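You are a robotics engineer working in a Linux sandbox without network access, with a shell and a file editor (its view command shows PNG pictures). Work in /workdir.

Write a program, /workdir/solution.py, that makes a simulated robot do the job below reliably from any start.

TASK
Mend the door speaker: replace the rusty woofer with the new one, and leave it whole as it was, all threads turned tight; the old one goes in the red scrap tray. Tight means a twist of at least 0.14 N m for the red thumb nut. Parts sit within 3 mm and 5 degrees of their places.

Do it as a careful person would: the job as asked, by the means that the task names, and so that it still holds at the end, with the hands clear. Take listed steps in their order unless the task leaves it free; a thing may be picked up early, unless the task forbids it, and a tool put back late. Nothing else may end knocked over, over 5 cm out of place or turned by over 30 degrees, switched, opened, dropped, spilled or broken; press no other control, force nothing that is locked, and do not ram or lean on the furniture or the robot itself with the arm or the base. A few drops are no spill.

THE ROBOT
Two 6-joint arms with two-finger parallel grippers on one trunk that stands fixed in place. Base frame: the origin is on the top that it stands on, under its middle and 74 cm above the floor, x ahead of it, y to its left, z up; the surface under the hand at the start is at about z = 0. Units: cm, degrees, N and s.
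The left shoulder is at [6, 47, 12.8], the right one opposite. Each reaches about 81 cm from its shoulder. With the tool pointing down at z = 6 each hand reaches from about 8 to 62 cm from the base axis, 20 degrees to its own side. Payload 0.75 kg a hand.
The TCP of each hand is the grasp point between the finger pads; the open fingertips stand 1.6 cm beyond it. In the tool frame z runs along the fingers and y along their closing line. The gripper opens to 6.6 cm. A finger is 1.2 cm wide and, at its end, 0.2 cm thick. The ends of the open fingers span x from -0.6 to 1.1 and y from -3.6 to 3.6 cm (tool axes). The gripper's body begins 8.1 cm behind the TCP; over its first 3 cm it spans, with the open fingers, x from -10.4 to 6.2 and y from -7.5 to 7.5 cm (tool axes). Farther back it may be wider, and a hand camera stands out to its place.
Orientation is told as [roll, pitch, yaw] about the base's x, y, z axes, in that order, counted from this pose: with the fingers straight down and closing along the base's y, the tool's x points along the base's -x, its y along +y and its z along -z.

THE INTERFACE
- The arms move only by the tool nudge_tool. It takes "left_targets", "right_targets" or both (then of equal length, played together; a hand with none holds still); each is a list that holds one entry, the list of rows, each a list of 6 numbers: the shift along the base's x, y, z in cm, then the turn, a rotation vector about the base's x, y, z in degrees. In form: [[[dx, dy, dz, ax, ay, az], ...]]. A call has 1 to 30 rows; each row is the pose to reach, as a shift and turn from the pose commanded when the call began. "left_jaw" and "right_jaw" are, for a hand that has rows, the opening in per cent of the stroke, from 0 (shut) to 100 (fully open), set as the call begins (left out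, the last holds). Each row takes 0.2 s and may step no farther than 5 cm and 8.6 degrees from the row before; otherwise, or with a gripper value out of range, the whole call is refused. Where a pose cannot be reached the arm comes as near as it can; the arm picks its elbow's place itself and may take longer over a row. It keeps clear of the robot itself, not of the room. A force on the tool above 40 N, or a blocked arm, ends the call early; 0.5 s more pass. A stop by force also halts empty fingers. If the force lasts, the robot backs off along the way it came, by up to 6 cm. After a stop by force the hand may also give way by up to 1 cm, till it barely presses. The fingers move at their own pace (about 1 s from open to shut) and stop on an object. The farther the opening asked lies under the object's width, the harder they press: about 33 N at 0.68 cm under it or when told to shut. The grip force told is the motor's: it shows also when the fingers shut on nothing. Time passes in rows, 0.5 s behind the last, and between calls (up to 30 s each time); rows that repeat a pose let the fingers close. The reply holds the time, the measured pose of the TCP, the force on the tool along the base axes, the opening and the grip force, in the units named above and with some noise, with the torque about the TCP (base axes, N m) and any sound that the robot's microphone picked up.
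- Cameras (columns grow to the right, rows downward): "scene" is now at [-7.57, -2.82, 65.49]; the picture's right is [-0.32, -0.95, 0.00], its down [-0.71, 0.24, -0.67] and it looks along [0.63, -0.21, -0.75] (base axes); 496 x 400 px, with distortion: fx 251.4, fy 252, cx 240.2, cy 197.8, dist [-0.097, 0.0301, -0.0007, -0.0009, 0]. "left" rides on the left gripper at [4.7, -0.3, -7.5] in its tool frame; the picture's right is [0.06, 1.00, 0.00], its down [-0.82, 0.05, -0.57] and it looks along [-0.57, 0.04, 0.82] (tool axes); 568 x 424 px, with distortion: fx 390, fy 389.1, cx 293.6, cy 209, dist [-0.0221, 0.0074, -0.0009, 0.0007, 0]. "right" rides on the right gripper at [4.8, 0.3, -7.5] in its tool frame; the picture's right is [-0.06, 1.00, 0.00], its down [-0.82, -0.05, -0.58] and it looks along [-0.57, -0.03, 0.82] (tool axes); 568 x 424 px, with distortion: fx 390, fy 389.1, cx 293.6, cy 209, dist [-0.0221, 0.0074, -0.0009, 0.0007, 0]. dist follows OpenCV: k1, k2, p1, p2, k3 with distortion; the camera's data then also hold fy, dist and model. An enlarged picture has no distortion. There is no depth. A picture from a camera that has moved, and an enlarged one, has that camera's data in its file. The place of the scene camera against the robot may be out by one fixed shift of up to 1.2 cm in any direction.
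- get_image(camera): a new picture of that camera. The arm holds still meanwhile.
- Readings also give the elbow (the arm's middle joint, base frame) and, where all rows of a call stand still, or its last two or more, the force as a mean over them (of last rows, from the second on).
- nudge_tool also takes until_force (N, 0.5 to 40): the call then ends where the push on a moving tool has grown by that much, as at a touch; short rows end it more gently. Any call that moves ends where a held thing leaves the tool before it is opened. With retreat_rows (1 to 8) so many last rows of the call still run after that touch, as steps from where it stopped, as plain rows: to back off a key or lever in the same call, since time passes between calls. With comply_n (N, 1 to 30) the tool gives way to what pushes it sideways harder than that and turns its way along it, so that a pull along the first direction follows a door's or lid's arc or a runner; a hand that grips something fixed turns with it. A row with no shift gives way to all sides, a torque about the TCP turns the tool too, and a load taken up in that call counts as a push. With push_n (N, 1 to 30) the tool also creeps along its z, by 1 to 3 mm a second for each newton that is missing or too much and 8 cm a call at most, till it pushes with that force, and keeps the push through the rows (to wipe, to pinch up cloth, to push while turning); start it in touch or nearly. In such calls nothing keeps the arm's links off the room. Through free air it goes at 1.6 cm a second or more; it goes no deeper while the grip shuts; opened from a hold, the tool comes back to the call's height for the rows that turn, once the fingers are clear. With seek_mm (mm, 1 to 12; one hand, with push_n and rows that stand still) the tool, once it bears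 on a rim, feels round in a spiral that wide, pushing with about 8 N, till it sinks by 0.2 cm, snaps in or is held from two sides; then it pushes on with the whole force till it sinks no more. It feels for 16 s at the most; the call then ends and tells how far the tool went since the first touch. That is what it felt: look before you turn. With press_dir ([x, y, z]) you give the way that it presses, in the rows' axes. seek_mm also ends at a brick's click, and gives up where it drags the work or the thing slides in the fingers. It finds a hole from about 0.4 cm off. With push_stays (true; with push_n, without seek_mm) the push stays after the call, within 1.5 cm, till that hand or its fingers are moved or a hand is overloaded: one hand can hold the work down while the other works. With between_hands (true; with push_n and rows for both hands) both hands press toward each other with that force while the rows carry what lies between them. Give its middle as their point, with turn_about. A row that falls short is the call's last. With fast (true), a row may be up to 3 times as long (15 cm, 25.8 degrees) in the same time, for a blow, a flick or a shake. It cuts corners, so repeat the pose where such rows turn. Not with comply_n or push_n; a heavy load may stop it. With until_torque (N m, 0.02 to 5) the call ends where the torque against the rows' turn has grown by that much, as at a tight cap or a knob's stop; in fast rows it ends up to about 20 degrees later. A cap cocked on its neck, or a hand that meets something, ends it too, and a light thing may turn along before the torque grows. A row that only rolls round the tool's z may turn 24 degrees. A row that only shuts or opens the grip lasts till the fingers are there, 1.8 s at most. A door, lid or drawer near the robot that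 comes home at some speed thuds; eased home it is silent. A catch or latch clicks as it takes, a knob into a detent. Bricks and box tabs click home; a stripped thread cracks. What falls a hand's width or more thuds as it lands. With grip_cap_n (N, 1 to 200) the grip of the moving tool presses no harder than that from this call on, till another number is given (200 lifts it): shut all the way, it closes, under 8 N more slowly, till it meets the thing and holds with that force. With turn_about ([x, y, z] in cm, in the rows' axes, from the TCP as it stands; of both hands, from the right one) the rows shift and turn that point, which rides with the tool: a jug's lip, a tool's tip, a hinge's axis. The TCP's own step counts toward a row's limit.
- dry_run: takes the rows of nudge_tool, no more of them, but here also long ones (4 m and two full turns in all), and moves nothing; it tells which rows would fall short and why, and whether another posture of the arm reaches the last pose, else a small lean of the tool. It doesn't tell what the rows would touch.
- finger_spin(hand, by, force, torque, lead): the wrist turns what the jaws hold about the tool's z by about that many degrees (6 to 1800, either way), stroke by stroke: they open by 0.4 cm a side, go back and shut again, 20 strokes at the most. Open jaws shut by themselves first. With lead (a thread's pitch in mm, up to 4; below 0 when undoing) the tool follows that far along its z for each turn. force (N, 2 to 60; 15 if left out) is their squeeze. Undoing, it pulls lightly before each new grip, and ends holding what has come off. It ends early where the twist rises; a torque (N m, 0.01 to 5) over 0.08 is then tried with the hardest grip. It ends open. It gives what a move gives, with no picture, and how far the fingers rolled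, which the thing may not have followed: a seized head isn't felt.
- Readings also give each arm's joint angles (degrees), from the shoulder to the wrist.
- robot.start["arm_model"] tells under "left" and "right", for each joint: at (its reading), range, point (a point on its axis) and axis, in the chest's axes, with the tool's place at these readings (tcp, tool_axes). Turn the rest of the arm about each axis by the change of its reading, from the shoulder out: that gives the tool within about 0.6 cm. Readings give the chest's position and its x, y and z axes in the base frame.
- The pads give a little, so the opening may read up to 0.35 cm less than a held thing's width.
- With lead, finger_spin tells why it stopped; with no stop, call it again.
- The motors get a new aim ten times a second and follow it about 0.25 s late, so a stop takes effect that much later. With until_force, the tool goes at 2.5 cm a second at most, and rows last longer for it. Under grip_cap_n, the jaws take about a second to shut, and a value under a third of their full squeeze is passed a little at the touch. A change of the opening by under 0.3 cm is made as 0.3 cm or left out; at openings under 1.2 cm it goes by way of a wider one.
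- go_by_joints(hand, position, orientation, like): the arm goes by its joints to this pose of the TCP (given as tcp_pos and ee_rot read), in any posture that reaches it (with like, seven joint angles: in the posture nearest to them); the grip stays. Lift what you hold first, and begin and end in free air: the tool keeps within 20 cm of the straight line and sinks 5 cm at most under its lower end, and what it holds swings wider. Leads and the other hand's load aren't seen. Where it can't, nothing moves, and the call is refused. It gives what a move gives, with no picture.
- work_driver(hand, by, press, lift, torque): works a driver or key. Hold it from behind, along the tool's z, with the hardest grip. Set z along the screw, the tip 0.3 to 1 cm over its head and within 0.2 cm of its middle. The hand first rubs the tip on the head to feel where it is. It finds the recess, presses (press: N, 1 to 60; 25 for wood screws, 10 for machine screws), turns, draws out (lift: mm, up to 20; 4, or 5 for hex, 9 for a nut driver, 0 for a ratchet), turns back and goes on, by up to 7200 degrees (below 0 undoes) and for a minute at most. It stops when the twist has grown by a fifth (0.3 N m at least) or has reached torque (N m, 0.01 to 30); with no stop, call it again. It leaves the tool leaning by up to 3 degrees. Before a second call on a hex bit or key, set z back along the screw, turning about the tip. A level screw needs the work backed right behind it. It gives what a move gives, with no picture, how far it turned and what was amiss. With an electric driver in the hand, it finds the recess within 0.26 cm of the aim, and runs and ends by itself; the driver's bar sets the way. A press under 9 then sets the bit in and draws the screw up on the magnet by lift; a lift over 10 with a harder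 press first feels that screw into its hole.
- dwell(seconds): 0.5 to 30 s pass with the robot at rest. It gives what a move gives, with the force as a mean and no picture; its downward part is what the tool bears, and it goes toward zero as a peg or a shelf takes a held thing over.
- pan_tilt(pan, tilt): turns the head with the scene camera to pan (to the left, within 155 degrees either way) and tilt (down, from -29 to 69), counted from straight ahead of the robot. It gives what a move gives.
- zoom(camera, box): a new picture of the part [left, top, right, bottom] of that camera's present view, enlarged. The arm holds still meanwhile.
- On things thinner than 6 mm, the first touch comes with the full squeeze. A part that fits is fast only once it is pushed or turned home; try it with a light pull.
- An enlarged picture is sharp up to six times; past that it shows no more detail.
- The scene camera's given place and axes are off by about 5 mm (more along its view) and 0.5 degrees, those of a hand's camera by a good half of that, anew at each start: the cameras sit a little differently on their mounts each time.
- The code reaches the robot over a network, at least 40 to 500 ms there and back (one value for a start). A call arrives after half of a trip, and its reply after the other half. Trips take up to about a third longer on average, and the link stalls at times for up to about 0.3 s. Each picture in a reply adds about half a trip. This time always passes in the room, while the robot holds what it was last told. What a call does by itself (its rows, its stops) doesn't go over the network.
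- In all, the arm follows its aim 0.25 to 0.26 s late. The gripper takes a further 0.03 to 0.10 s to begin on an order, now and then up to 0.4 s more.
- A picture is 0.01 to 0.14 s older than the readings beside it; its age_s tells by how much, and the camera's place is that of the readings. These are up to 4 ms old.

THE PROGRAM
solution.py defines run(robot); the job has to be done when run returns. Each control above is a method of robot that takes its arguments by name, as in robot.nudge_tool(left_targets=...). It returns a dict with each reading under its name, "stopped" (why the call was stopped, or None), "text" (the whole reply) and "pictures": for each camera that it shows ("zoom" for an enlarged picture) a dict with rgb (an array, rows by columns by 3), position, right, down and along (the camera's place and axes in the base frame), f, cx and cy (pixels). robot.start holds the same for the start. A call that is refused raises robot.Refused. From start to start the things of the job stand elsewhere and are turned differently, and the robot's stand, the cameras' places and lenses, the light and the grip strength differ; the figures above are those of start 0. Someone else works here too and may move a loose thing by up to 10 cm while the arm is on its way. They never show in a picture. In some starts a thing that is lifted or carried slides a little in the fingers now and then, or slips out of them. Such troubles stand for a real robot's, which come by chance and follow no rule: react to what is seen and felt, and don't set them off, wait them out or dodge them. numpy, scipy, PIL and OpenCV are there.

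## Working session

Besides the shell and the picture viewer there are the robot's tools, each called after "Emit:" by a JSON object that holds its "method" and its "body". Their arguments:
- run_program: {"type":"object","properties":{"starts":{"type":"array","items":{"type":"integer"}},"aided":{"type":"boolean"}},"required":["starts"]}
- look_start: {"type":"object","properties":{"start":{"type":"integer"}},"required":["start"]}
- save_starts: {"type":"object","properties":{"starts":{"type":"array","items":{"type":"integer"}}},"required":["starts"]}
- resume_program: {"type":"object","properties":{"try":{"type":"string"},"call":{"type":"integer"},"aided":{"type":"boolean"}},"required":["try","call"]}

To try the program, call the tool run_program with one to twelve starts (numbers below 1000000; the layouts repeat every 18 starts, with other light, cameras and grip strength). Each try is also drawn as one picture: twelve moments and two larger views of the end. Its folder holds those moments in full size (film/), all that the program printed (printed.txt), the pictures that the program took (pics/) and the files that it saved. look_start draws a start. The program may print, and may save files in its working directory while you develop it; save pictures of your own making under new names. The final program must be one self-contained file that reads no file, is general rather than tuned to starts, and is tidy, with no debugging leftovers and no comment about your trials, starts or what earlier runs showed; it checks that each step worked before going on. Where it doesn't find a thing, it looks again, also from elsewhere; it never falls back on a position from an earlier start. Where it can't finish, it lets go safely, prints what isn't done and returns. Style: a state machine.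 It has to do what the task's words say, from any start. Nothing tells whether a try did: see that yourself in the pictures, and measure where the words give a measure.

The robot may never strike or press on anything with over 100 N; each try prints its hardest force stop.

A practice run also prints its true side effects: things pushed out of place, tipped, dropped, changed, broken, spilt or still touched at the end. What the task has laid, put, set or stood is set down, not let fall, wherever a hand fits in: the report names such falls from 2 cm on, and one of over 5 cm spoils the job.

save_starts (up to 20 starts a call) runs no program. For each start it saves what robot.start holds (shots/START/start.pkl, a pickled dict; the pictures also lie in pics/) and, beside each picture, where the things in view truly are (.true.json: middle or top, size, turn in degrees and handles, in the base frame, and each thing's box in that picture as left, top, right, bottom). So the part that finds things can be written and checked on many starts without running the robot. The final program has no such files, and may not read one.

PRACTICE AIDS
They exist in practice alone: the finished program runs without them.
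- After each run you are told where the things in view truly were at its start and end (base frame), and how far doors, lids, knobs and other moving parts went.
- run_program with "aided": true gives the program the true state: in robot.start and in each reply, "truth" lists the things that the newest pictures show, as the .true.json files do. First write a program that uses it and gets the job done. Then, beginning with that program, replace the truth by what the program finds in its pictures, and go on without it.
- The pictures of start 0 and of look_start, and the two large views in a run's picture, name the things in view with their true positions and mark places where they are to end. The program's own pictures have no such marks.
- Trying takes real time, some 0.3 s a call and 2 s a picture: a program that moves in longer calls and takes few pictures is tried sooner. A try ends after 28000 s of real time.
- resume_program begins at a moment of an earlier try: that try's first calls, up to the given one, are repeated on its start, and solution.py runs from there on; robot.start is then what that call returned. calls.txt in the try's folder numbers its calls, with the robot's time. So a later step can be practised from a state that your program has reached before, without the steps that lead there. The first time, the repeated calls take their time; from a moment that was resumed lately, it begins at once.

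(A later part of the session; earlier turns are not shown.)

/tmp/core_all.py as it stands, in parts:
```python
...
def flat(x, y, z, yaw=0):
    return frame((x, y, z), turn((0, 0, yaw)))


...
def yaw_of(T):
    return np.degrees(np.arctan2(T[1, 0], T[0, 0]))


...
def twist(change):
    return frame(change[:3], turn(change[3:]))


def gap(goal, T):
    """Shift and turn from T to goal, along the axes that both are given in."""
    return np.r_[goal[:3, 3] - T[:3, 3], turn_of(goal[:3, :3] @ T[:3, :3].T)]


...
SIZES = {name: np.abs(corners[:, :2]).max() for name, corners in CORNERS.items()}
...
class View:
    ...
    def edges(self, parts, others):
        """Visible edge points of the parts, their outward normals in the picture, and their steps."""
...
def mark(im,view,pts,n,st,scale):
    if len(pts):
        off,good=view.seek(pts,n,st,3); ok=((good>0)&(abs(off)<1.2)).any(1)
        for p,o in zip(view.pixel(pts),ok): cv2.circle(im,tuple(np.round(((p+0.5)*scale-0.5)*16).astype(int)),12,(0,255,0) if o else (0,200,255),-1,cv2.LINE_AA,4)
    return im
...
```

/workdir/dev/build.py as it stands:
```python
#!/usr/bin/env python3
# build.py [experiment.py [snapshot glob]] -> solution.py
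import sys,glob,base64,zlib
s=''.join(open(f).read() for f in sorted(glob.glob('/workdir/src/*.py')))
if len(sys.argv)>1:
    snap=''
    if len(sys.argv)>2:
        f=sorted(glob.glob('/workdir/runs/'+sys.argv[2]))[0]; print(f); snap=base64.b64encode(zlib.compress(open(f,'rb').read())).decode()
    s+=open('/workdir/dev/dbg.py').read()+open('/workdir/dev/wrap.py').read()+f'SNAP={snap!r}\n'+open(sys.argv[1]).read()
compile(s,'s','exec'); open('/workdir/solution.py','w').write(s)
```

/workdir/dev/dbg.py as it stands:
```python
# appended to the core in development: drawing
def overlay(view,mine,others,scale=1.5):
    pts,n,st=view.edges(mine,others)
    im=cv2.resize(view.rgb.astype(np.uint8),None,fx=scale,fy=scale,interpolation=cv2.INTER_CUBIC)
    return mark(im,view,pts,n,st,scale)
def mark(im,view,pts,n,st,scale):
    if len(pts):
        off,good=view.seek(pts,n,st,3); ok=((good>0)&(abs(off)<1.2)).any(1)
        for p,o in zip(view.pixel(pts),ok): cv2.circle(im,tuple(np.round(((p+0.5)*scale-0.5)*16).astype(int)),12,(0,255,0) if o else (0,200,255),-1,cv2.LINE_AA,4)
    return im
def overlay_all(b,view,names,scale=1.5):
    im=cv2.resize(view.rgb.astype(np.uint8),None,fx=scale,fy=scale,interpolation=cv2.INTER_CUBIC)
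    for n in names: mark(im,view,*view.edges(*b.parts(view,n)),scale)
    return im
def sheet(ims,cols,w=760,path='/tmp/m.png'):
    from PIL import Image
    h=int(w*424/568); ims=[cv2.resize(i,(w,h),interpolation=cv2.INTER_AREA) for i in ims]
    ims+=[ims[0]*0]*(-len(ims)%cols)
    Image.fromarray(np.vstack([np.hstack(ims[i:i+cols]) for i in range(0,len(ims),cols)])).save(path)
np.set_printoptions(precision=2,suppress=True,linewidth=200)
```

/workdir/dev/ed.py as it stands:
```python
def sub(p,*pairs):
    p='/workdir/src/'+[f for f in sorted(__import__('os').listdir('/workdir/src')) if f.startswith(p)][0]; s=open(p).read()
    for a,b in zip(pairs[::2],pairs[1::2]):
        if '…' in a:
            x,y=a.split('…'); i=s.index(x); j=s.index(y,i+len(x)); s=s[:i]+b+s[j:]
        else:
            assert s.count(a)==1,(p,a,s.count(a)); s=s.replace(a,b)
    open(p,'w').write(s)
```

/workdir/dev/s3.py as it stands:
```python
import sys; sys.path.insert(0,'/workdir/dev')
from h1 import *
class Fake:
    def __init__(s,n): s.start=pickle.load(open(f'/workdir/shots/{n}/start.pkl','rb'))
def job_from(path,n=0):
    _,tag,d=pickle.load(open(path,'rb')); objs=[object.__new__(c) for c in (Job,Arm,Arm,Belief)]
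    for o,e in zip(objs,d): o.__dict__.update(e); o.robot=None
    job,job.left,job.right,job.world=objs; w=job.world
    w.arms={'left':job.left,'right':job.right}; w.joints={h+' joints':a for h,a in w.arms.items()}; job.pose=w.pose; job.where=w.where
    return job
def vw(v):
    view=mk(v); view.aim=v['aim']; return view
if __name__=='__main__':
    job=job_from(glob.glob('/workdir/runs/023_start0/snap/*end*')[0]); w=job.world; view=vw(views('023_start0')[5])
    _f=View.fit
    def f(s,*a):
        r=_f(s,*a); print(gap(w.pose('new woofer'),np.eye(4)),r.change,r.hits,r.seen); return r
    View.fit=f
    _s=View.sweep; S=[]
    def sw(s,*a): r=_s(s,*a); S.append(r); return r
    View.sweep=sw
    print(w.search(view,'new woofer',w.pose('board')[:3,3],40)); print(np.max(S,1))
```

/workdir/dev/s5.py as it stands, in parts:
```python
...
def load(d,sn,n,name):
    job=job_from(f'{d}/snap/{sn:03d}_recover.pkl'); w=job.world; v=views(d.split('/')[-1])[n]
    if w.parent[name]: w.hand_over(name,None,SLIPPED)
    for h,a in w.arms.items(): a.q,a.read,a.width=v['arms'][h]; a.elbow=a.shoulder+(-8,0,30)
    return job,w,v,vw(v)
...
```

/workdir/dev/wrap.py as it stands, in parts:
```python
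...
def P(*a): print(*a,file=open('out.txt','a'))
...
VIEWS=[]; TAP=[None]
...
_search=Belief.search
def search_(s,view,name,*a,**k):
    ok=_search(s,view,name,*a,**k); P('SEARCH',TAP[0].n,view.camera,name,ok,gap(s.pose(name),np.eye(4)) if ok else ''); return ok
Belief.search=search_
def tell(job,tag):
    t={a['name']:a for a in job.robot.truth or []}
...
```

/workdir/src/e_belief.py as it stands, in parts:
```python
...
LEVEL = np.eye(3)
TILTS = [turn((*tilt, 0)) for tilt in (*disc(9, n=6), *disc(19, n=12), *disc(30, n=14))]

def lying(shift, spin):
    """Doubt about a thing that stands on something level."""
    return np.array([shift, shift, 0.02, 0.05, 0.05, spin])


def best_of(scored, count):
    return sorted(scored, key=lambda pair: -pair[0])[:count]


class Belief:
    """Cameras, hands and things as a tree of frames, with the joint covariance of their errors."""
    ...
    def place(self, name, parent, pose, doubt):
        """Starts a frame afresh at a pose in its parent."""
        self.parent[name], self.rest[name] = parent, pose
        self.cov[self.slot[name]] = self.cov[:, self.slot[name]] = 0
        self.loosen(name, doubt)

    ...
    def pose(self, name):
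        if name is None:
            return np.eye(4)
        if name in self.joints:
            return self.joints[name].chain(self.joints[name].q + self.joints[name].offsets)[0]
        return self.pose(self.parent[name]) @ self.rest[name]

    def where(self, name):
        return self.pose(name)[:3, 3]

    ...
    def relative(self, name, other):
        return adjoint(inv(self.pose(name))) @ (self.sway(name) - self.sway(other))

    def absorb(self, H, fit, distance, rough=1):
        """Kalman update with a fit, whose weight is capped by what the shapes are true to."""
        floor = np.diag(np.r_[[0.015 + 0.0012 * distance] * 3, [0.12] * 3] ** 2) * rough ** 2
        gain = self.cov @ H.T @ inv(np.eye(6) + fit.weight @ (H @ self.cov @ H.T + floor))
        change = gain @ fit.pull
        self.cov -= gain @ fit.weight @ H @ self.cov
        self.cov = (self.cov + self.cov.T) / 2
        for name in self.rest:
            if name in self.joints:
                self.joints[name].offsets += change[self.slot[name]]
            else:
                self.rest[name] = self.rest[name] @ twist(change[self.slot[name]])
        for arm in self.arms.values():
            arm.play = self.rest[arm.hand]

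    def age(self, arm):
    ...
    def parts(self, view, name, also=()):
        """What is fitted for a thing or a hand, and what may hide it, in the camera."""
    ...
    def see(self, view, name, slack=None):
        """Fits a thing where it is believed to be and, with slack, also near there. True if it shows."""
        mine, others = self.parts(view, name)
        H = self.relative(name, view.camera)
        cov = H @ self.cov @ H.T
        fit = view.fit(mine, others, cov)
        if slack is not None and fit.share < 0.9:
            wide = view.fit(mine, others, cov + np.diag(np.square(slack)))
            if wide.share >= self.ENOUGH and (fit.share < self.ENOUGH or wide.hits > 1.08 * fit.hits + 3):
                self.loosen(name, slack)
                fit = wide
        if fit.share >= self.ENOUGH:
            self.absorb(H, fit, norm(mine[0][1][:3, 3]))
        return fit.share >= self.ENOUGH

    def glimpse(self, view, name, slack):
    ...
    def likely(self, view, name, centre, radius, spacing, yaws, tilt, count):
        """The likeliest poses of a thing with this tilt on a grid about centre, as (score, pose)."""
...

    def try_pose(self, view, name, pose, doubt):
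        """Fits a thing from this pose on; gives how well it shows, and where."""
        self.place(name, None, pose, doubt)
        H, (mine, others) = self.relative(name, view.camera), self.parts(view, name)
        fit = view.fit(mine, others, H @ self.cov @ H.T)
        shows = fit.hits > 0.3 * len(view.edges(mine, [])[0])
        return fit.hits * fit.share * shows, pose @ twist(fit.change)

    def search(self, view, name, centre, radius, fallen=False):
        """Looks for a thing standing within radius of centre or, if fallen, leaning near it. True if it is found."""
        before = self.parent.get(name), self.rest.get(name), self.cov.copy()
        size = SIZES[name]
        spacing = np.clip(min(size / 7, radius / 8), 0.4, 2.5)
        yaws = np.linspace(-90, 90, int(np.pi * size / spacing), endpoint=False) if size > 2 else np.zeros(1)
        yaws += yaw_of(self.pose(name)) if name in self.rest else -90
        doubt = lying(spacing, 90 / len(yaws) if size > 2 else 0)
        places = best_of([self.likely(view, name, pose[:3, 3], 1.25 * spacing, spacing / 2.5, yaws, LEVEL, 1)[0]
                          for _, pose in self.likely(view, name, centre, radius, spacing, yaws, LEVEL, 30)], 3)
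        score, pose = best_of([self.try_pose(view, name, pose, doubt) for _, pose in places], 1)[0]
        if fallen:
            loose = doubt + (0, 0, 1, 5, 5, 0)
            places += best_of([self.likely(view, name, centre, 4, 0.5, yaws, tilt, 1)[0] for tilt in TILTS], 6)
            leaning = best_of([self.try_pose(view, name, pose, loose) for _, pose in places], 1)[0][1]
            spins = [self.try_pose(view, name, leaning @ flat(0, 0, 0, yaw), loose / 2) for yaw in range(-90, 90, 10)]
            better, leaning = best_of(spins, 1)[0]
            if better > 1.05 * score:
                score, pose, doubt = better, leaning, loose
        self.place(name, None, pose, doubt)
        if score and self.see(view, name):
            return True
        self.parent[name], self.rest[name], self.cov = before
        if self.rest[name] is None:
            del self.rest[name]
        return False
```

View /tmp/m.png

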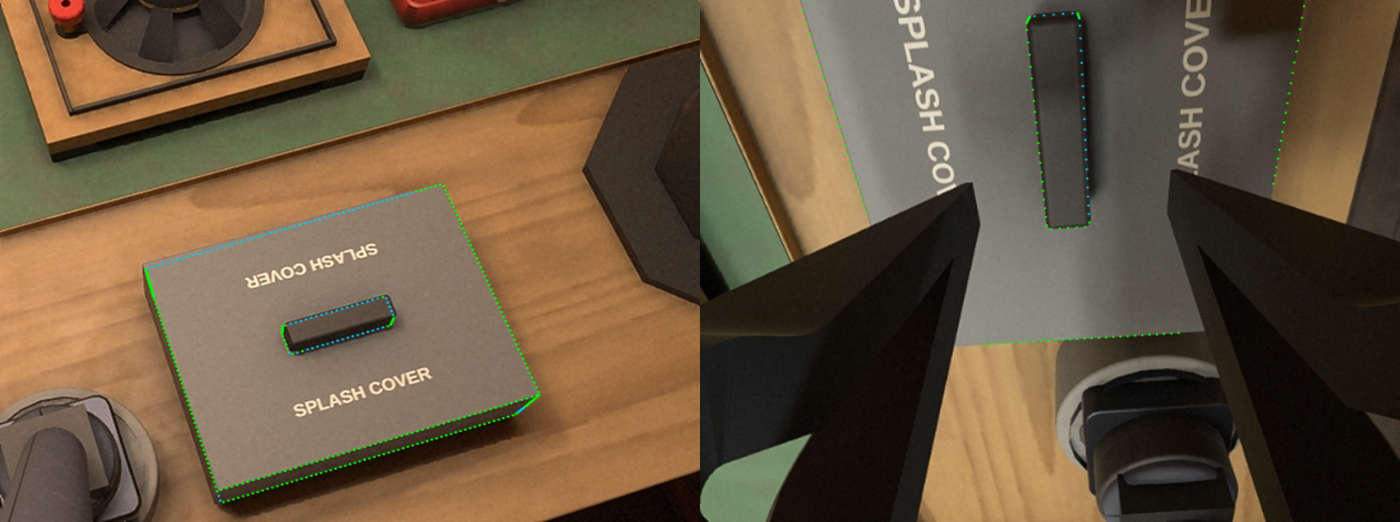

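```bash
cd /workdir; cat > /tmp/t.py <<'P'
import sys; sys.path.insert(0,'/workdir/dev')
from s5 import *
d='/workdir/runs/033_start59'
_t=Belief.try_pose
def t(s,view,name,pose,doubt):
    r=_t(s,view,name,pose,doubt); print('  ',gap(pose,np.eye(4))[[0,1,2,5]],doubt,round(r[0]),gap(r[1],np.eye(4))[[0,1,2,5]]); return r
Belief.try_pose=t
for i in range(3):
    job,w,v,view=load(d,600,607,'cover')
    for k in range(2): print(w.search(view,'cover',w.where('cover'),12),gap(w.pose('cover'),np.eye(4)))
P
python3 /tmp/t.py
```

```text
   [  2.31 -16.59  -0.74 -86.21] [1.29 1.29 0.02 0.05 0.05 4.29] 258 [  2.55 -16.48  -0.68 -90.92]
   [  4.9  -13.74  -0.74 179.5 ] [1.29 1.29 0.02 0.05 0.05 4.29] 102 [  4.69 -14.3   -0.72 179.26]
   [  4.9  -18.92  -0.74 179.5 ] [1.29 1.29 0.02 0.05 0.05 4.29] 94 [  4.63 -18.66  -0.71 179.03]
True [  2.54 -16.44  -0.67  -0.09   0.07 -90.92]
   [  2.12 -16.34  -0.74 -86.64] [1.29 1.29 0.02 0.05 0.05 4.29] 309 [  2.55 -16.46  -0.68 -90.91]
   [  4.97 -14.78  -0.74 179.08] [1.29 1.29 0.02 0.05 0.05 4.29] 103 [  4.7  -14.3   -0.72 179.25]
   [ -5.65 -16.6   -0.74 -86.64] [1.29 1.29 0.02 0.05 0.05 4.29] 32 [ -5.24 -16.38  -0.74 -90.8 ]
True [  2.54 -16.42  -0.68  -0.08   0.07 -90.9 ]
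   [  2.31 -16.59  -0.74 -86.21] [1.29 1.29 0.02 0.05 0.05 4.29] 258 [  2.55 -16.48  -0.68 -90.92]
   [  4.9  -13.74  -0.74 179.5 ] [1.29 1.29 0.02 0.05 0.05 4.29] 98 [  4.69 -14.76  -0.72 179.2 ]
   [  4.9  -18.92  -0.74 179.5 ] [1.29 1.29 0.02 0.05 0.05 4.29] 94 [  4.63 -18.66  -0.71 179.03]
True [  2.54 -16.44  -0.68  -0.09   0.07 -90.92]
   [  2.12 -16.34  -0.74 -86.64] [1.29 1.29 0.02 0.05 0.05 4.29] 309 [  2.55 -16.46  -0.68 -90.91]
   [  4.97 -14.78  -0.74 179.08] [1.29 1.29 0.02 0.05 0.05 4.29] 103 [  4.7  -14.3   -0.72 179.25]
   [ -5.65 -16.6   -0.74 -86.64] [1.29 1.29 0.02 0.05 0.05 4.29] 31 [ -5.24 -16.38  -0.74 -90.8 ]
True [  2.54 -16.42  -0.68  -0.08   0.07 -90.9 ]
   [  2.31 -16.59  -0.74 -86.21] [1.29 1.29 0.02 0.05 0.05 4.29] 260 [  2.55 -16.48  -0.68 -90.92]
   [  4.9  -13.74  -0.74 179.5 ] [1.29 1.29 0.02 0.05 0.05 4.29] 102 [  4.69 -14.3   -0.72 179.27]
   [  4.9  -18.92  -0.74 179.5 ] [1.29 1.29 0.02 0.05 0.05 4.29] 94 [  4.63 -18.66  -0.71 179.03]
True [  2.54 -16.44  -0.67  -0.09   0.07 -90.92]
   [  2.12 -16.34  -0.74 -86.64] [1.29 1.29 0.02 0.05 0.05 4.29] 309 [  2.55 -16.46  -0.68 -90.91]
   [  4.97 -14.78  -0.74 179.08] [1.29 1.29 0.02 0.05 0.05 4.29] 103 [  4.7  -14.3   -0.72 179.25]
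   [ -5.65 -16.6   -0.74 -86.64] [1.29 1.29 0.02 0.05 0.05 4.29] 31 [ -5.24 -16.38  -0.74 -90.81]
True [  2.54 -16.42  -0.68  -0.08   0.07 -90.9 ]
```

```bash
cd /workdir; python3 - <<'P'
import sys; sys.path.insert(0,'dev')
from ed import sub
sub('e',"""    def try_pose(self, view, name, pose, doubt):…        self.parent[name], self.rest[name], self.cov = before
""",'''    def try_pose(self, view, name, pose, doubt):
        self.place(name, None, pose, doubt)
        H, (mine, others) = self.relative(name, view.camera), self.parts(view, name)
        fit = view.fit(mine, others, H @ self.cov @ H.T)
        shows = fit.hits > 0.3 * len(view.edges(mine, [])[0])
        return Match(fit.hits * fit.share * shows, pose, pose @ twist(fit.change), doubt, fit)

    def match(self, view, name, poses, doubt):
        """Fits a thing from each of these poses on, and once more from where it showed best."""
        tries = best_of([self.try_pose(view, name, pose, doubt) for pose in poses], 1)
        return best_of(tries + [self.try_pose(view, name, tries[0].end, doubt)], 1)[0]

    def search(self, view, name, centre, radius, fallen=False):
        """Looks for a thing standing within radius of centre or, if fallen, leaning near it. True if it is found."""
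        before = self.parent.get(name), self.rest.get(name), self.cov.copy()
        size = SIZES[name]
        spacing = np.clip(min(size / 7, radius / 8), 0.4, 2.5)
        yaws = np.linspace(-90, 90, int(np.pi * size / spacing), endpoint=False) if size > 2 else np.zeros(1)
        yaws += yaw_of(self.pose(name)) if name in self.rest else -90
        doubt = lying(spacing, 90 / len(yaws) if size > 2 else 0)
        places = best_of([self.likely(view, name, pose[:3, 3], 1.25 * spacing, spacing / 2.5, yaws, LEVEL, 1)[0]
                          for _, pose in self.likely(view, name, centre, radius, spacing, yaws, LEVEL, 30)], 3)
        best = self.match(view, name, [pose for _, pose in places], doubt)
        if fallen:
            doubt = doubt + (0, 0, 1, 5, 5, 0)
            places += best_of([self.likely(view, name, centre, 4, 0.5, yaws, tilt, 1)[0] for tilt in TILTS], 6)
            rough = self.match(view, name, [pose for _, pose in places], doubt).end
            leaning = self.match(view, name, [rough @ flat(0, 0, 0, yaw) for yaw in range(-90, 90, 10)], doubt / 2)
            best = leaning if leaning.score > 1.05 * best.score else best
        self.place(name, None, best.start, best.doubt)
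        if best.score and self.accept(view, name, best.fit):
            return True
''',
"""        if fit.share >= self.ENOUGH:
            self.absorb(H, fit, norm(mine[0][1][:3, 3]))
        return fit.share >= self.ENOUGH
""","""        return self.accept(view, name, fit)
""",
"""        if fit.share >= self.ENOUGH:
            self.absorb(H, fit, norm(mine[0][1][:3, 3]), rough=5)
        return fit.share >= self.ENOUGH
""","""        return self.accept(view, 'baffle', fit, rough=5)
""",
"""    def absorb(self, H, fit, distance, rough=1):
        \"\"\"Kalman update with a fit, whose weight is capped by what the shapes are true to.\"\"\"
""","""    def accept(self, view, name, fit, rough=1):
        \"\"\"Kalman update with a fit, if it is good enough; its weight is capped by what the shapes are true to.\"\"\"
        if fit.share < self.ENOUGH:
            return False
        H, distance = self.relative(name, view.camera), norm(self.where(name) - self.where(view.camera))
""",
"""        for name in self.rest:
            if name in self.joints:
                self.joints[name].offsets += change[self.slot[name]]
            else:
                self.rest[name] = self.rest[name] @ twist(change[self.slot[name]])
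        for arm in self.arms.values():
            arm.play = self.rest[arm.hand]
""","""        for other in self.rest:
            if other in self.joints:
                self.joints[other].offsets += change[self.slot[other]]
            else:
                self.rest[other] = self.rest[other] @ twist(change[self.slot[other]])
        for arm in self.arms.values():
            arm.play = self.rest[arm.hand]
        return True
""",
"""

def lying(shift, spin):""","""Match = namedtuple('Match', 'score start end doubt fit')


def lying(shift, spin):""")
s=open('dev/wrap.py').read()
s=s.replace("""    ok=_search(s,view,name,*a,**k); P('SEARCH'""","""    ok=_search(s,view,name,*a,**k)
    if ok and VIEWS[-1]['im'] is not None: mark(VIEWS[-1]['im'],view,*view.edges(*s.parts(view,name)),1.5)
    P('SEARCH'""")
open('dev/wrap.py','w').write(s)
P
sed -n 1,16p src/e_belief.py; cat > /tmp/t.py <<'P'
import sys; sys.path.insert(0,'/workdir/dev')
from s5 import *
d='/workdir/runs/033_start59'
for i in range(3):
    job,w,v,view=load(d,600,607,'cover')
    print(w.search(view,'cover',w.where('cover'),12,True),gap(w.pose('cover'),np.eye(4)))
P
python3 /tmp/t.py; (python3 dev/s5.py '033*' > /tmp/a.txt 2>&1 & python3 dev/s5.py '032*' > /tmp/b.txt 2>&1; wait); python3 - <<'P'
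import re,numpy as np
for f in ('/tmp/a.txt','/tmp/b.txt'):
    n=0
    for l in open(f):
        m=re.search(r'(True|False) (\d+)/(\d+) \[(.*?)\] (-?\d+) (\d+) \| \[\(\[(.*?)\], (.*?), (\d+)',l)
        if not m: print('?',l[:150]); continue
        n+=1; e=np.array(m[4].split(),float)-np.array(m[7].split(','),float); dy=(int(m[5])-float(m[8])+90)%180-90
        if m[1]=='False' or abs(e).max()>1.3 or abs(dy)>4 or abs(int(m[6])-int(m[9]))>3: print(l.strip()[:170])
    print(n)
P
```

```text
# ---------------------------------------------------------------- where things are

FIRM = np.zeros(6)
LEVEL = np.eye(3)
TILTS = [turn((*tilt, 0)) for tilt in (*disc(9, n=6), *disc(19, n=12), *disc(30, n=14))]
Match = namedtuple('Match', 'score start end doubt fit')


def lying(shift, spin):
    """Doubt about a thing that stands on something level."""
    return np.array([shift, shift, 0.02, 0.05, 0.05, spin])


def best_of(scored, count):
True [  2.54 -16.44  -0.67  -0.09   0.07 -90.92]
True [  2.54 -16.44  -0.67  -0.09   0.07 -90.92]
True [  2.54 -16.44  -0.68  -0.09   0.07 -90.92]
start54 380 new woofer True 184/321 [17.2  1.5  2. ] 137 5 | [([17.3, 1.8, 3.1], 142.0, 6)] 11
start59 299 rusty woofer True 239/286 [ 32.6 -35.1   4. ] -76 10 | [([32.9, -35.3, 5.4], -76.0, 11)] 10
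start60 119 cover False 100/426 [ 23.5 -17.4  17.4] -90 1 | [([19.0, -14.3, 6.1], -90.0, 20)] 10
start60 371 new woofer True 179/324 [18.9 -4.9  2.3] 143 1 | [([18.9, -5.1, 3.2], 143.0, 8)] 11
37
start44 342 new woofer True 180/321 [18.2 -0.1  1.6] 118 5 | [([17.5, 0.2, 3.1], 119.0, 7)] 10
start46 298 new woofer False 81/321 [ 29.5 -11.4  11.1] -131 1 | [([28.2, -11.2, 7.6], -128.0, 6)] 10
start47 322 new woofer False 53/307 [18.6 -3.  10.1] -90 1 | [([18.6, -3.1, 3.2], -91.0, 8)] 11
start50 286 rusty woofer True 254/298 [ 31.9 -35.7   3.9] -92 10 | [([32.3, -35.2, 5.4], -91.0, 11)] 11
25
```

```bash
cd /workdir; python3 - <<'P'
import sys; sys.path.insert(0,'dev')
from ed import sub
sub('e',"centre, 4, 0.5, yaws, tilt, 1)[0] for tilt in TILTS], 6)","centre, 7, 0.5, yaws, tilt, 1)[0] for tilt in TILTS], 10)")
P
cat > dev/s6.py <<'P'
import re,sys,numpy as np
for f in sys.argv[1:]:
    n=0
    for l in open(f):
        m=re.search(r'(True|False) (\d+)/(\d+) \[(.*?)\] (-?\d+) (\d+) \| \[\(\[(.*?)\], (.*?), (\d+)',l)
        if not m: print('?',l[:150]); continue
        n+=1; e=np.array(m[4].split(),float)-np.array(m[7].split(','),float); dy=(int(m[5])-float(m[8])+90)%180-90
        if m[1]=='False' or abs(e).max()>1.6 or abs(dy)>4 or abs(int(m[6])-int(m[9]))>3: print(l.strip()[:170])
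    print(n)
P
(python3 dev/s5.py '033*' > /tmp/a.txt 2>&1 & python3 dev/s5.py '032*' > /tmp/b.txt 2>&1; wait); python3 dev/s6.py /tmp/a.txt /tmp/b.txt
```

```text
start54 380 new woofer True 184/321 [17.2  1.5  2. ] 137 5 | [([17.3, 1.8, 3.1], 142.0, 6)] 15
start60 371 new woofer True 177/324 [18.9 -4.9  2.3] 143 1 | [([18.9, -5.1, 3.2], 143.0, 8)] 13
37
start44 342 new woofer False 41/321 [18.2  0.4 12.1] 120 1 | [([17.5, 0.2, 3.1], 119.0, 7)] 14
start46 298 new woofer False 69/321 [ 29.5 -11.4  11.1] -131 1 | [([28.2, -11.2, 7.6], -128.0, 6)] 14
start47 322 new woofer False 52/308 [18.6 -3.  10.1] -90 1 | [([18.6, -3.1, 3.2], -91.0, 8)] 13
start50 286 rusty woofer True 250/294 [ 32.  -35.8   3.8] -92 10 | [([32.3, -35.2, 5.4], -91.0, 11)] 14
25
```

```bash
cd /workdir; python3 dev/build.py dev/x9.py
```

```text
(no output)
```

Emit:
{"method": "run_program", "body": {"starts": [59,61,62,63,64,65,66,67,68,69,70,71], "aided": true}}

```text
start 59: the program ran to its end; ended at 1022 s after 629 calls; force stops 5, the hardest at 57 N; side effects: none; picture: runs/034_start59/film.png
truly, at the start (base frame, cm): new woofer middle [28.2, 11.7, 3.6], turned 76.0 degrees; grey splash cover middle [28.8, -14.8, 8.1], turned -90.0 degrees; scrap top [32.8, -39.1, 1.6], turned -90.0 degrees; red scrap tray middle [32.8, -39.1, 2.6], turned -90.0 degrees; green work shorts middle [28.2, 33.1, 3.4], its own corners (two of the hem, then the upper outer ends) [[27.2, 28.5, 0.1], [40.1, 29.4, 0.1], [40.0, 39.8, 0.5], [25.2, 42.4, 0.2]], the middle of its top edge [35.8, 35.1, 0.1], 18% lying open; speaker baffle middle [28.8, -14.8, 3.5], turned -90.0 degrees; speaker leaflet middle [57.2, -12.6, 13.3], turned -87.0 degrees; green work board middle [30.8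, -14.8, 0.6], turned -90.0 degrees
truly, at the end (base frame, cm): new woofer middle [28.3, -15.4, 6.7], turned -91.0 degrees; red thumb nut middle [28.3, -8.7, 5.8], turned -8.0 degrees; red thumb nut middle [28.2, -22.3, 5.8], turned -18.0 degrees; grey splash cover middle [0.9, -17.5, 3.8], turned -81.0 degrees; rusty woofer middle [33.3, -39.3, 4.0], turned -91.0 degrees; scrap top [32.8, -39.1, 1.6], turned -90.0 degrees; green work shorts middle [28.2, 33.1, 3.4], its own corners (two of the hem, then the upper outer ends) [[27.2, 28.5, 0.1], [40.1, 29.4, 0.1], [40.0, 39.8, 0.5], [25.2, 42.4, 0.2]], the middle of its top edge [35.8, 35.1, 0.1], 18% lying open; red scrap tray middle [32.8, -39.1, 2.6], turned -90.0 degrees; speaker baffle middle [28.3, -15.5, 3.5], turned -91.0 degrees; green work board middle [30.8, -14.8, 0.6], turned -90.0 degrees
Setback in park_cover: injected drop
Setback in seat: stopped in row 5 (right hand): the held thing left the tool; the commanded pose is now the measured one
Setback in close: the cover is not where it was
Setback in close: injected drop
Setback in close: stopped in row 5 (right hand): the force on the tool passed its limit at 54 N (the readings are from after the stop); the commanded pose is now the measured one
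Setback in close: stopped in row 5 (right hand): the force on the tool passed its limit at 54 N (the readings are from after the stop); the commanded pose is now the measured one
Setback in close: stopped in row 4 (right hand): the force on the tool passed its limit at 57 N (the readings are from after the stop); the commanded pose is now the measured one
Setback in close: stopped in row 5 (right hand): the force on the tool passed its limit at 52 N (the readings are from after the stop); the commanded pose is now the measured one
Setback in close: stopped in row 5 (right hand): the force on the tool passed its limit at 56 N (the readings are from after the stop); the commanded pose is now the measured one
Not done: cover back on

start 61: the program ran to its end; ended at 907 s after 491 calls; force stops 0; side effects: none; picture: runs/034_start61/film.png
truly, at the start (base frame, cm): new woofer middle [36.5, 17.8, 3.6], turned 114.0 degrees; grey splash cover middle [33.8, -9.8, 8.1], turned -90.0 degrees; scrap top [37.8, -34.1, 1.6], turned -90.0 degrees; speaker baffle middle [33.8, -9.8, 3.5], turned -90.0 degrees; red scrap tray middle [37.8, -34.1, 2.6], turned -90.0 degrees; green work board middle [35.8, -9.8, 0.6], turned -90.0 degrees; speaker leaflet middle [61.9, -7.2, 13.3], turned -91.0 degrees; green work shorts middle [33.2, 38.1, 3.4], its own corners (two of the hem, then the upper outer ends) [[32.2, 33.5, 0.1], [45.1, 34.4, 0.1], [45.0, 44.9, 0.5], [30.2, 47.4, 0.2]], the middle of its top edge [40.8, 40.1, 0.1], 18% lying open
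truly, at the end (base frame, cm): new woofer middle [33.6, -10.0, 6.7], turned -90.0 degrees; red thumb nut middle [38.3, -3.2, 5.6], turned 9.0 degrees; red thumb nut middle [28.9, -17.2, 5.4], turned -46.0 degrees; grey splash cover middle [13.5, -17.7, 3.8], turned -89.0 degrees; rusty woofer middle [38.1, -34.4, 4.0], turned -109.0 degrees; scrap top [37.8, -34.1, 1.6], turned -90.0 degrees; green work shorts middle [33.2, 38.1, 3.4], its own corners (two of the hem, then the upper outer ends) [[32.2, 33.5, 0.1], [45.1, 34.4, 0.1], [45.0, 44.9, 0.5], [30.2, 47.4, 0.2]], the middle of its top edge [40.8, 40.1, 0.1], 18% lying open; red scrap tray middle [37.8, -34.1, 2.6], turned -90.0 degrees; speaker baffle middle [33.6, -10.0, 3.5], turned -89.0 degrees; green work board middle [35.8, -9.8, 0.6], turned -90.0 degrees
Setback in park_cover: injected drop
Setback in scrap: injected drop
Setback in seat: injected drop
Setback in start_nut: the right nut is not where it was
Setback in start_nut: the right nut is not where it was
Setback in start_nut: the right nut is not where it was
Setback in start_nut: the right nut is not where it was
Setback in start_nut: the right nut is not where it was
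Setback in start_nut: the right nut is not where it was
Setback in start_nut: the right nut is not where it was
Not done: right nut tight, left nut tight, cover back on

start 62: the program ran to its end; ended at 970 s after 595 calls; force stops 0; side effects: none; picture: runs/034_start62/film.png
truly, at the start (base frame, cm): new woofer middle [31.6, 10.1, 3.6], turned 19.0 degrees; grey splash cover middle [33.8, -9.8, 8.1], turned -90.0 degrees; scrap top [37.8, -34.1, 1.6], turned -90.0 degrees; red scrap tray middle [37.8, -34.1, 2.6], turned -90.0 degrees; speaker baffle middle [33.8, -9.8, 3.5], turned -90.0 degrees; green work board middle [35.8, -9.8, 0.6], turned -90.0 degrees; speaker leaflet middle [62.6, -8.7, 13.3], turned -88.0 degrees; green work shorts middle [33.2, 38.1, 3.4], its own corners (two of the hem, then the upper outer ends) [[32.2, 33.5, 0.1], [45.1, 34.4, 0.1], [45.0, 44.8, 0.5], [30.2, 47.4, 0.2]], the middle of its top edge [40.8, 40.1, 0.1], 18% lying open
truly, at the end (base frame, cm): new woofer middle [33.5, -9.9, 6.7], turned -88.0 degrees; grey splash cover middle [33.5, -9.9, 8.1], turned -89.0 degrees; rusty woofer middle [38.3, -34.2, 4.0], turned -90.0 degrees; scrap top [37.8, -34.1, 1.6], turned -90.0 degrees; green work shorts middle [33.2, 38.1, 3.4], its own corners (two of the hem, then the upper outer ends) [[32.2, 33.5, 0.1], [45.1, 34.4, 0.1], [45.0, 44.8, 0.5], [30.2, 47.4, 0.2]], the middle of its top edge [40.8, 40.1, 0.1], 18% lying open; red scrap tray middle [37.8, -34.1, 2.6], turned -90.0 degrees; speaker baffle middle [33.5, -9.9, 3.5], turned -89.0 degrees; green work board middle [35.8, -9.8, 0.6], turned -90.0 degrees
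Setback in scrap: injected drop
Setback in scrap: the rusty woofer is not where it was
Setback in seat: injected drop
The speaker is mended.

start 63: the program ran to its end; ended at 917 s after 577 calls; force stops 0; side effects: none; picture: runs/034_start63/film.png
truly, at the start (base frame, cm): new woofer middle [38.4, 10.8, 3.6], turned 36.0 degrees; grey splash cover middle [33.8, -14.8, 8.1], turned -90.0 degrees; scrap top [37.8, -39.1, 1.6], turned -90.0 degrees; speaker baffle middle [33.8, -14.8, 3.5], turned -90.0 degrees; red scrap tray middle [37.8, -39.1, 2.6], turned -90.0 degrees; green work board middle [35.8, -14.8, 0.6], turned -90.0 degrees; green work shorts middle [33.2, 33.1, 3.4], its own corners (two of the hem, then the upper outer ends) [[32.2, 28.5, 0.1], [45.1, 29.4, 0.1], [45.0, 39.9, 0.5], [30.2, 42.4, 0.2]], the middle of its top edge [40.8, 35.1, 0.1], 18% lying open; speaker leaflet middle [63.0, -13.8, 13.3], turned -90.0 degrees
truly, at the end (base frame, cm): new woofer middle [33.5, -15.3, 6.7], turned -90.0 degrees; grey splash cover middle [33.6, -15.3, 8.1], turned -90.0 degrees; rusty woofer middle [38.1, -39.1, 4.0], turned -92.0 degrees; scrap top [37.8, -39.1, 1.6], turned -90.0 degrees; green work shorts middle [33.2, 33.1, 3.4], its own corners (two of the hem, then the upper outer ends) [[32.2, 28.5, 0.1], [45.1, 29.4, 0.1], [45.0, 39.9, 0.5], [30.2, 42.4, 0.2]], the middle of its top edge [40.8, 35.1, 0.1], 18% lying open; red scrap tray middle [37.8, -39.1, 2.6], turned -90.0 degrees; speaker baffle middle [33.6, -15.3, 3.5], turned -90.0 degrees; green work board middle [35.8, -14.8, 0.6], turned -90.0 degrees
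Setback in park_cover: injected drop
Setback in scrap: injected drop
The speaker is mended.

start 64: the program ran to its end; ended at 943 s after 605 calls; force stops 0; side effects: none; picture: runs/034_start64/film.png
truly, at the start (base frame, cm): new woofer middle [39.4, 12.3, 3.6], turned 81.0 degrees; grey splash cover middle [33.8, -14.8, 8.1], turned -90.0 degrees; scrap top [37.8, -39.1, 1.6], turned -90.0 degrees; green work shorts middle [33.2, 33.1, 3.4], its own corners (two of the hem, then the upper outer ends) [[32.2, 28.5, 0.1], [45.1, 29.4, 0.1], [45.0, 39.9, 0.5], [30.2, 42.4, 0.2]], the middle of its top edge [40.8, 35.1, 0.1], 18% lying open; red scrap tray middle [37.8, -39.1, 2.6], turned -90.0 degrees; speaker baffle middle [33.8, -14.8, 3.5], turned -90.0 degrees; green work board middle [35.8, -14.8, 0.6], turned -90.0 degrees
truly, at the end (base frame, cm): new woofer middle [32.6, -16.1, 6.7], turned -88.0 degrees; grey splash cover middle [32.6, -16.1, 8.1], turned -88.0 degrees; rusty woofer middle [37.9, -39.3, 4.0], turned -90.0 degrees; scrap top [37.8, -39.1, 1.6], turned -90.0 degrees; green work shorts middle [33.2, 33.1, 3.4], its own corners (two of the hem, then the upper outer ends) [[32.2, 28.5, 0.1], [45.1, 29.4, 0.1], [45.0, 39.9, 0.5], [30.2, 42.4, 0.2]], the middle of its top edge [40.8, 35.1, 0.1], 18% lying open; red scrap tray middle [37.8, -39.1, 2.6], turned -90.0 degrees; speaker baffle middle [32.6, -16.1, 3.5], turned -88.0 degrees; green work board middle [35.8, -14.8, 0.6], turned -90.0 degrees
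Setback in park_cover: injected drop
Setback in scrap: injected drop
The speaker is mended.

start 65: the program ran to its end; ended at 1035 s after 591 calls; force stops 0; side effects: none; picture: runs/034_start65/film.png
truly, at the start (base frame, cm): new woofer middle [35.4, 10.4, 3.6], turned -63.0 degrees; grey splash cover middle [33.8, -14.8, 8.1], turned -90.0 degrees; scrap top [37.8, -39.1, 1.6], turned -90.0 degrees; red scrap tray middle [37.8, -39.1, 2.6], turned -90.0 degrees; green work shorts middle [33.2, 33.1, 3.4], its own corners (two of the hem, then the upper outer ends) [[32.2, 28.5, 0.1], [45.1, 29.4, 0.1], [45.0, 39.9, 0.5], [30.2, 42.4, 0.2]], the middle of its top edge [40.8, 35.1, 0.1], 18% lying open; speaker baffle middle [33.8, -14.8, 3.5], turned -90.0 degrees; green work board middle [35.8, -14.8, 0.6], turned -90.0 degrees; speaker leaflet middle [62.6, -16.6, 13.3], turned -89.0 degrees
truly, at the end (base frame, cm): new woofer middle [33.8, -14.8, 6.7], turned -90.0 degrees; grey splash cover middle [33.8, -14.8, 8.1], turned -90.0 degrees; rusty woofer middle [38.2, -39.3, 4.0], turned -90.0 degrees; scrap top [37.9, -39.1, 1.6], turned -90.0 degrees; green work shorts middle [33.2, 33.1, 3.4], its own corners (two of the hem, then the upper outer ends) [[32.2, 28.5, 0.1], [45.1, 29.4, 0.1], [45.0, 39.9, 0.5], [30.2, 42.4, 0.2]], the middle of its top edge [40.8, 35.1, 0.1], 18% lying open; red scrap tray middle [37.9, -39.1, 2.6], turned -90.0 degrees; speaker baffle middle [33.8, -14.8, 3.5], turned -90.0 degrees; green work board middle [35.9, -14.8, 0.6], turned -90.0 degrees
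Setback in fetch: the new woofer is not where it was
Setback in seat: injected drop
Setback in close: injected drop
The speaker is mended.

start 66: the program ran to its end; ended at 945 s after 596 calls; force stops 0; side effects: none; picture: runs/034_start66/film.png
truly, at the start (base frame, cm): new woofer middle [33.4, 6.0, 3.6], turned 26.0 degrees; grey splash cover middle [28.8, -14.8, 8.1], turned -90.0 degrees; scrap top [32.8, -39.1, 1.6], turned -90.0 degrees; green work shorts middle [28.2, 33.1, 3.4], its own corners (two of the hem, then the upper outer ends) [[27.2, 28.5, 0.1], [40.1, 29.4, 0.1], [40.0, 39.9, 0.5], [25.2, 42.4, 0.2]], the middle of its top edge [35.8, 35.1, 0.1], 18% lying open; red scrap tray middle [32.8, -39.1, 2.6], turned -90.0 degrees; speaker baffle middle [28.8, -14.8, 3.5], turned -90.0 degrees; green work board middle [30.8, -14.8, 0.6], turned -90.0 degrees; speaker leaflet middle [56.8, -14.9, 13.3], turned -90.0 degrees
truly, at the end (base frame, cm): new woofer middle [28.5, -14.9, 6.7], turned -90.0 degrees; grey splash cover middle [28.5, -14.9, 8.1], turned -90.0 degrees; rusty woofer middle [33.1, -39.1, 4.0], turned -91.0 degrees; scrap top [32.8, -39.1, 1.6], turned -90.0 degrees; green work shorts middle [28.2, 33.1, 3.4], its own corners (two of the hem, then the upper outer ends) [[27.2, 28.5, 0.1], [40.1, 29.4, 0.1], [40.0, 39.9, 0.5], [25.2, 42.4, 0.2]], the middle of its top edge [35.8, 35.1, 0.1], 18% lying open; red scrap tray middle [32.8, -39.1, 2.6], turned -90.0 degrees; speaker baffle middle [28.5, -14.9, 3.5], turned -90.0 degrees; green work board middle [30.8, -14.8, 0.6], turned -90.0 degrees; speaker leaflet middle [56.8, -14.9, 13.3], turned -90.0 degrees
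Setback in park_cover: injected drop
Setback in scrap: injected drop
Setback in seat: injected drop
The speaker is mended.

start 67: the program ran to its end; ended at 1148 s after 605 calls; force stops 0; side effects: none; picture: runs/034_start67/film.png
truly, at the start (base frame, cm): new woofer middle [37.7, 13.9, 3.6], turned -150.0 degrees; grey splash cover middle [33.8, -9.8, 8.1], turned -90.0 degrees; scrap top [37.8, -34.1, 1.6], turned -90.0 degrees; red scrap tray middle [37.8, -34.1, 2.6], turned -90.0 degrees; speaker baffle middle [33.8, -9.8, 3.5], turned -90.0 degrees; green work board middle [35.8, -9.8, 0.6], turned -90.0 degrees; speaker leaflet middle [62.4, -13.2, 13.3], turned -91.0 degrees; green work shorts middle [33.2, 38.1, 3.4], its own corners (two of the hem, then the upper outer ends) [[32.2, 33.5, 0.1], [45.1, 34.4, 0.1], [45.0, 44.8, 0.5], [30.2, 47.4, 0.2]], the middle of its top edge [40.8, 40.1, 0.1], 18% lying open
truly, at the end (base frame, cm): new woofer middle [33.4, -10.3, 6.7], turned -90.0 degrees; grey splash cover middle [33.3, -10.3, 8.1], turned -90.0 degrees; rusty woofer middle [38.1, -34.1, 4.0], turned -90.0 degrees; scrap top [37.9, -34.1, 1.6], turned -90.0 degrees; green work shorts middle [33.2, 38.1, 3.4], its own corners (two of the hem, then the upper outer ends) [[32.2, 33.5, 0.1], [45.1, 34.4, 0.1], [45.0, 44.8, 0.5], [30.2, 47.4, 0.2]], the middle of its top edge [40.8, 40.1, 0.1], 18% lying open; red scrap tray middle [37.9, -34.1, 2.6], turned -90.0 degrees; speaker baffle middle [33.3, -10.3, 3.5], turned -90.0 degrees; green work board middle [35.8, -9.8, 0.6], turned -90.0 degrees
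Setback in fetch: the new woofer is not where it was
Setback in scrap: injected drop
Setback in close: injected drop
The speaker is mended.

start 68: the program ran to its end; ended at 1075 s after 565 calls; force stops 0; side effects: none; picture: runs/034_start68/film.png
truly, at the start (base frame, cm): new woofer middle [36.2, 12.5, 3.6], turned -171.0 degrees; grey splash cover middle [28.8, -14.8, 8.1], turned -90.0 degrees; scrap top [32.8, -39.1, 1.6], turned -90.0 degrees; speaker baffle middle [28.8, -14.8, 3.5], turned -90.0 degrees; green work board middle [30.8, -14.8, 0.6], turned -90.0 degrees; red scrap tray middle [32.8, -39.1, 2.6], turned -90.0 degrees; speaker leaflet middle [56.9, -10.4, 13.3], turned -91.0 degrees; green work shorts middle [28.2, 33.1, 3.4], its own corners (two of the hem, then the upper outer ends) [[27.2, 28.5, 0.1], [40.1, 29.4, 0.1], [40.0, 39.8, 0.5], [25.2, 42.4, 0.2]], the middle of its top edge [35.8, 35.1, 0.1], 18% lying open
truly, at the end (base frame, cm): new woofer middle [28.8, -15.2, 6.7], turned -91.0 degrees; grey splash cover middle [28.8, -15.2, 8.1], turned -91.0 degrees; rusty woofer middle [33.0, -39.1, 4.0], turned -92.0 degrees; scrap top [32.9, -39.1, 1.6], turned -90.0 degrees; green work shorts middle [28.2, 33.1, 3.4], its own corners (two of the hem, then the upper outer ends) [[27.2, 28.5, 0.1], [40.1, 29.4, 0.1], [40.0, 39.8, 0.5], [25.2, 42.4, 0.2]], the middle of its top edge [35.8, 35.1, 0.1], 18% lying open; red scrap tray middle [32.9, -39.1, 2.6], turned -90.0 degrees; speaker baffle middle [28.8, -15.2, 3.5], turned -91.0 degrees; green work board middle [30.8, -14.8, 0.6], turned -90.0 degrees
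Setback in park_cover: injected drop
Setback in scrap: injected drop
The speaker is mended.

start 69: the program ran to its end; ended at 946 s after 546 calls; force stops 0; side effects: none; picture: runs/034_start69/film.png
truly, at the start (base frame, cm): new woofer middle [35.6, 6.3, 3.6], turned -150.0 degrees; grey splash cover middle [28.8, -14.8, 8.1], turned -90.0 degrees; scrap top [32.8, -39.1, 1.6], turned -90.0 degrees; red scrap tray middle [32.8, -39.1, 2.6], turned -90.0 degrees; green work shorts middle [28.2, 33.1, 3.4], its own corners (two of the hem, then the upper outer ends) [[27.2, 28.5, 0.1], [40.1, 29.4, 0.1], [40.0, 39.9, 0.5], [25.2, 42.4, 0.2]], the middle of its top edge [35.8, 35.1, 0.1], 18% lying open; speaker baffle middle [28.8, -14.8, 3.5], turned -90.0 degrees; green work board middle [30.8, -14.8, 0.6], turned -90.0 degrees; speaker leaflet middle [57.4, -14.4, 13.3], turned -88.0 degrees
truly, at the end (base frame, cm): new woofer middle [28.4, -15.1, 6.7], turned -91.0 degrees; grey splash cover middle [28.4, -15.1, 8.1], turned -91.0 degrees; rusty woofer middle [33.1, -39.1, 4.0], turned -91.0 degrees; scrap top [32.8, -39.1, 1.6], turned -90.0 degrees; green work shorts middle [28.2, 33.1, 3.4], its own corners (two of the hem, then the upper outer ends) [[27.2, 28.5, 0.1], [40.1, 29.4, 0.1], [40.0, 39.9, 0.5], [25.2, 42.4, 0.2]], the middle of its top edge [35.8, 35.1, 0.1], 18% lying open; red scrap tray middle [32.8, -39.1, 2.6], turned -90.0 degrees; speaker baffle middle [28.4, -15.1, 3.5], turned -91.0 degrees; green work board middle [30.8, -14.8, 0.6], turned -90.0 degrees
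Setback in park_cover: injected drop
Setback in close: injected drop
The speaker is mended.

start 70: the program ran to its end; ended at 956 s after 579 calls; force stops 0; side effects: none; picture: runs/034_start70/film.png
truly, at the start (base frame, cm): new woofer middle [31.3, 8.3, 3.6], turned -56.0 degrees; grey splash cover middle [33.8, -14.8, 8.1], turned -90.0 degrees; scrap top [37.8, -39.1, 1.6], turned -90.0 degrees; green work shorts middle [33.2, 33.1, 3.4], its own corners (two of the hem, then the upper outer ends) [[32.2, 28.5, 0.1], [45.1, 29.4, 0.1], [45.0, 39.9, 0.5], [30.2, 42.4, 0.2]], the middle of its top edge [40.8, 35.1, 0.1], 18% lying open; speaker baffle middle [33.8, -14.8, 3.5], turned -90.0 degrees; red scrap tray middle [37.8, -39.1, 2.6], turned -90.0 degrees; green work board middle [35.8, -14.8, 0.6], turned -90.0 degrees; speaker leaflet middle [62.3, -14.2, 13.3], turned -91.0 degrees
truly, at the end (base frame, cm): new woofer middle [33.4, -15.1, 6.7], turned -91.0 degrees; grey splash cover middle [33.3, -15.1, 8.1], turned -91.0 degrees; rusty woofer middle [38.1, -39.3, 4.0], turned -90.0 degrees; scrap top [37.8, -39.1, 1.6], turned -90.0 degrees; green work shorts middle [33.2, 33.1, 3.4], its own corners (two of the hem, then the upper outer ends) [[32.2, 28.5, 0.1], [45.1, 29.4, 0.1], [45.0, 39.9, 0.5], [30.2, 42.4, 0.2]], the middle of its top edge [40.8, 35.1, 0.1], 18% lying open; red scrap tray middle [37.8, -39.1, 2.6], turned -90.0 degrees; speaker baffle middle [33.3, -15.1, 3.5], turned -91.0 degrees; green work board middle [35.8, -14.8, 0.6], turned -90.0 degrees
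Setback in scrap: injected drop
Setback in seat: injected drop
The speaker is mended.

start 71: the program ran to its end; ended at 962 s after 532 calls; force stops 0; side effects: none; picture: runs/034_start71/film.png
truly, at the start (base frame, cm): new woofer middle [37.2, 8.1, 3.6], turned 116.0 degrees; grey splash cover middle [28.8, -14.8, 8.1], turned -90.0 degrees; scrap top [32.8, -39.1, 1.6], turned -90.0 degrees; red scrap tray middle [32.8, -39.1, 2.6], turned -90.0 degrees; green work shorts middle [28.2, 33.1, 3.4], its own corners (two of the hem, then the upper outer ends) [[27.2, 28.5, 0.1], [40.1, 29.4, 0.1], [40.0, 39.9, 0.5], [25.2, 42.4, 0.2]], the middle of its top edge [35.8, 35.1, 0.1], 18% lying open; speaker baffle middle [28.8, -14.8, 3.5], turned -90.0 degrees; green work board middle [30.8, -14.8, 0.6], turned -90.0 degrees
truly, at the end (base frame, cm): new woofer middle [28.5, -15.1, 6.7], turned -90.0 degrees; grey splash cover middle [28.5, -15.1, 8.1], turned -90.0 degrees; rusty woofer middle [33.3, -39.3, 4.0], turned -91.0 degrees; scrap top [32.9, -39.1, 1.6], turned -90.0 degrees; green work shorts middle [28.2, 33.1, 3.4], its own corners (two of the hem, then the upper outer ends) [[27.2, 28.5, 0.1], [40.1, 29.4, 0.1], [40.0, 39.9, 0.5], [25.2, 42.4, 0.2]], the middle of its top edge [35.8, 35.1, 0.1], 18% lying open; red scrap tray middle [32.9, -39.1, 2.6], turned -90.0 degrees; speaker baffle middle [28.5, -15.1, 3.5], turned -90.0 degrees; green work board middle [30.8, -14.8, 0.6], turned -90.0 degrees
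Setback in park_cover: injected drop
Setback in close: the cover is not where it was
Setback in close: injected drop
The speaker is mended.
```

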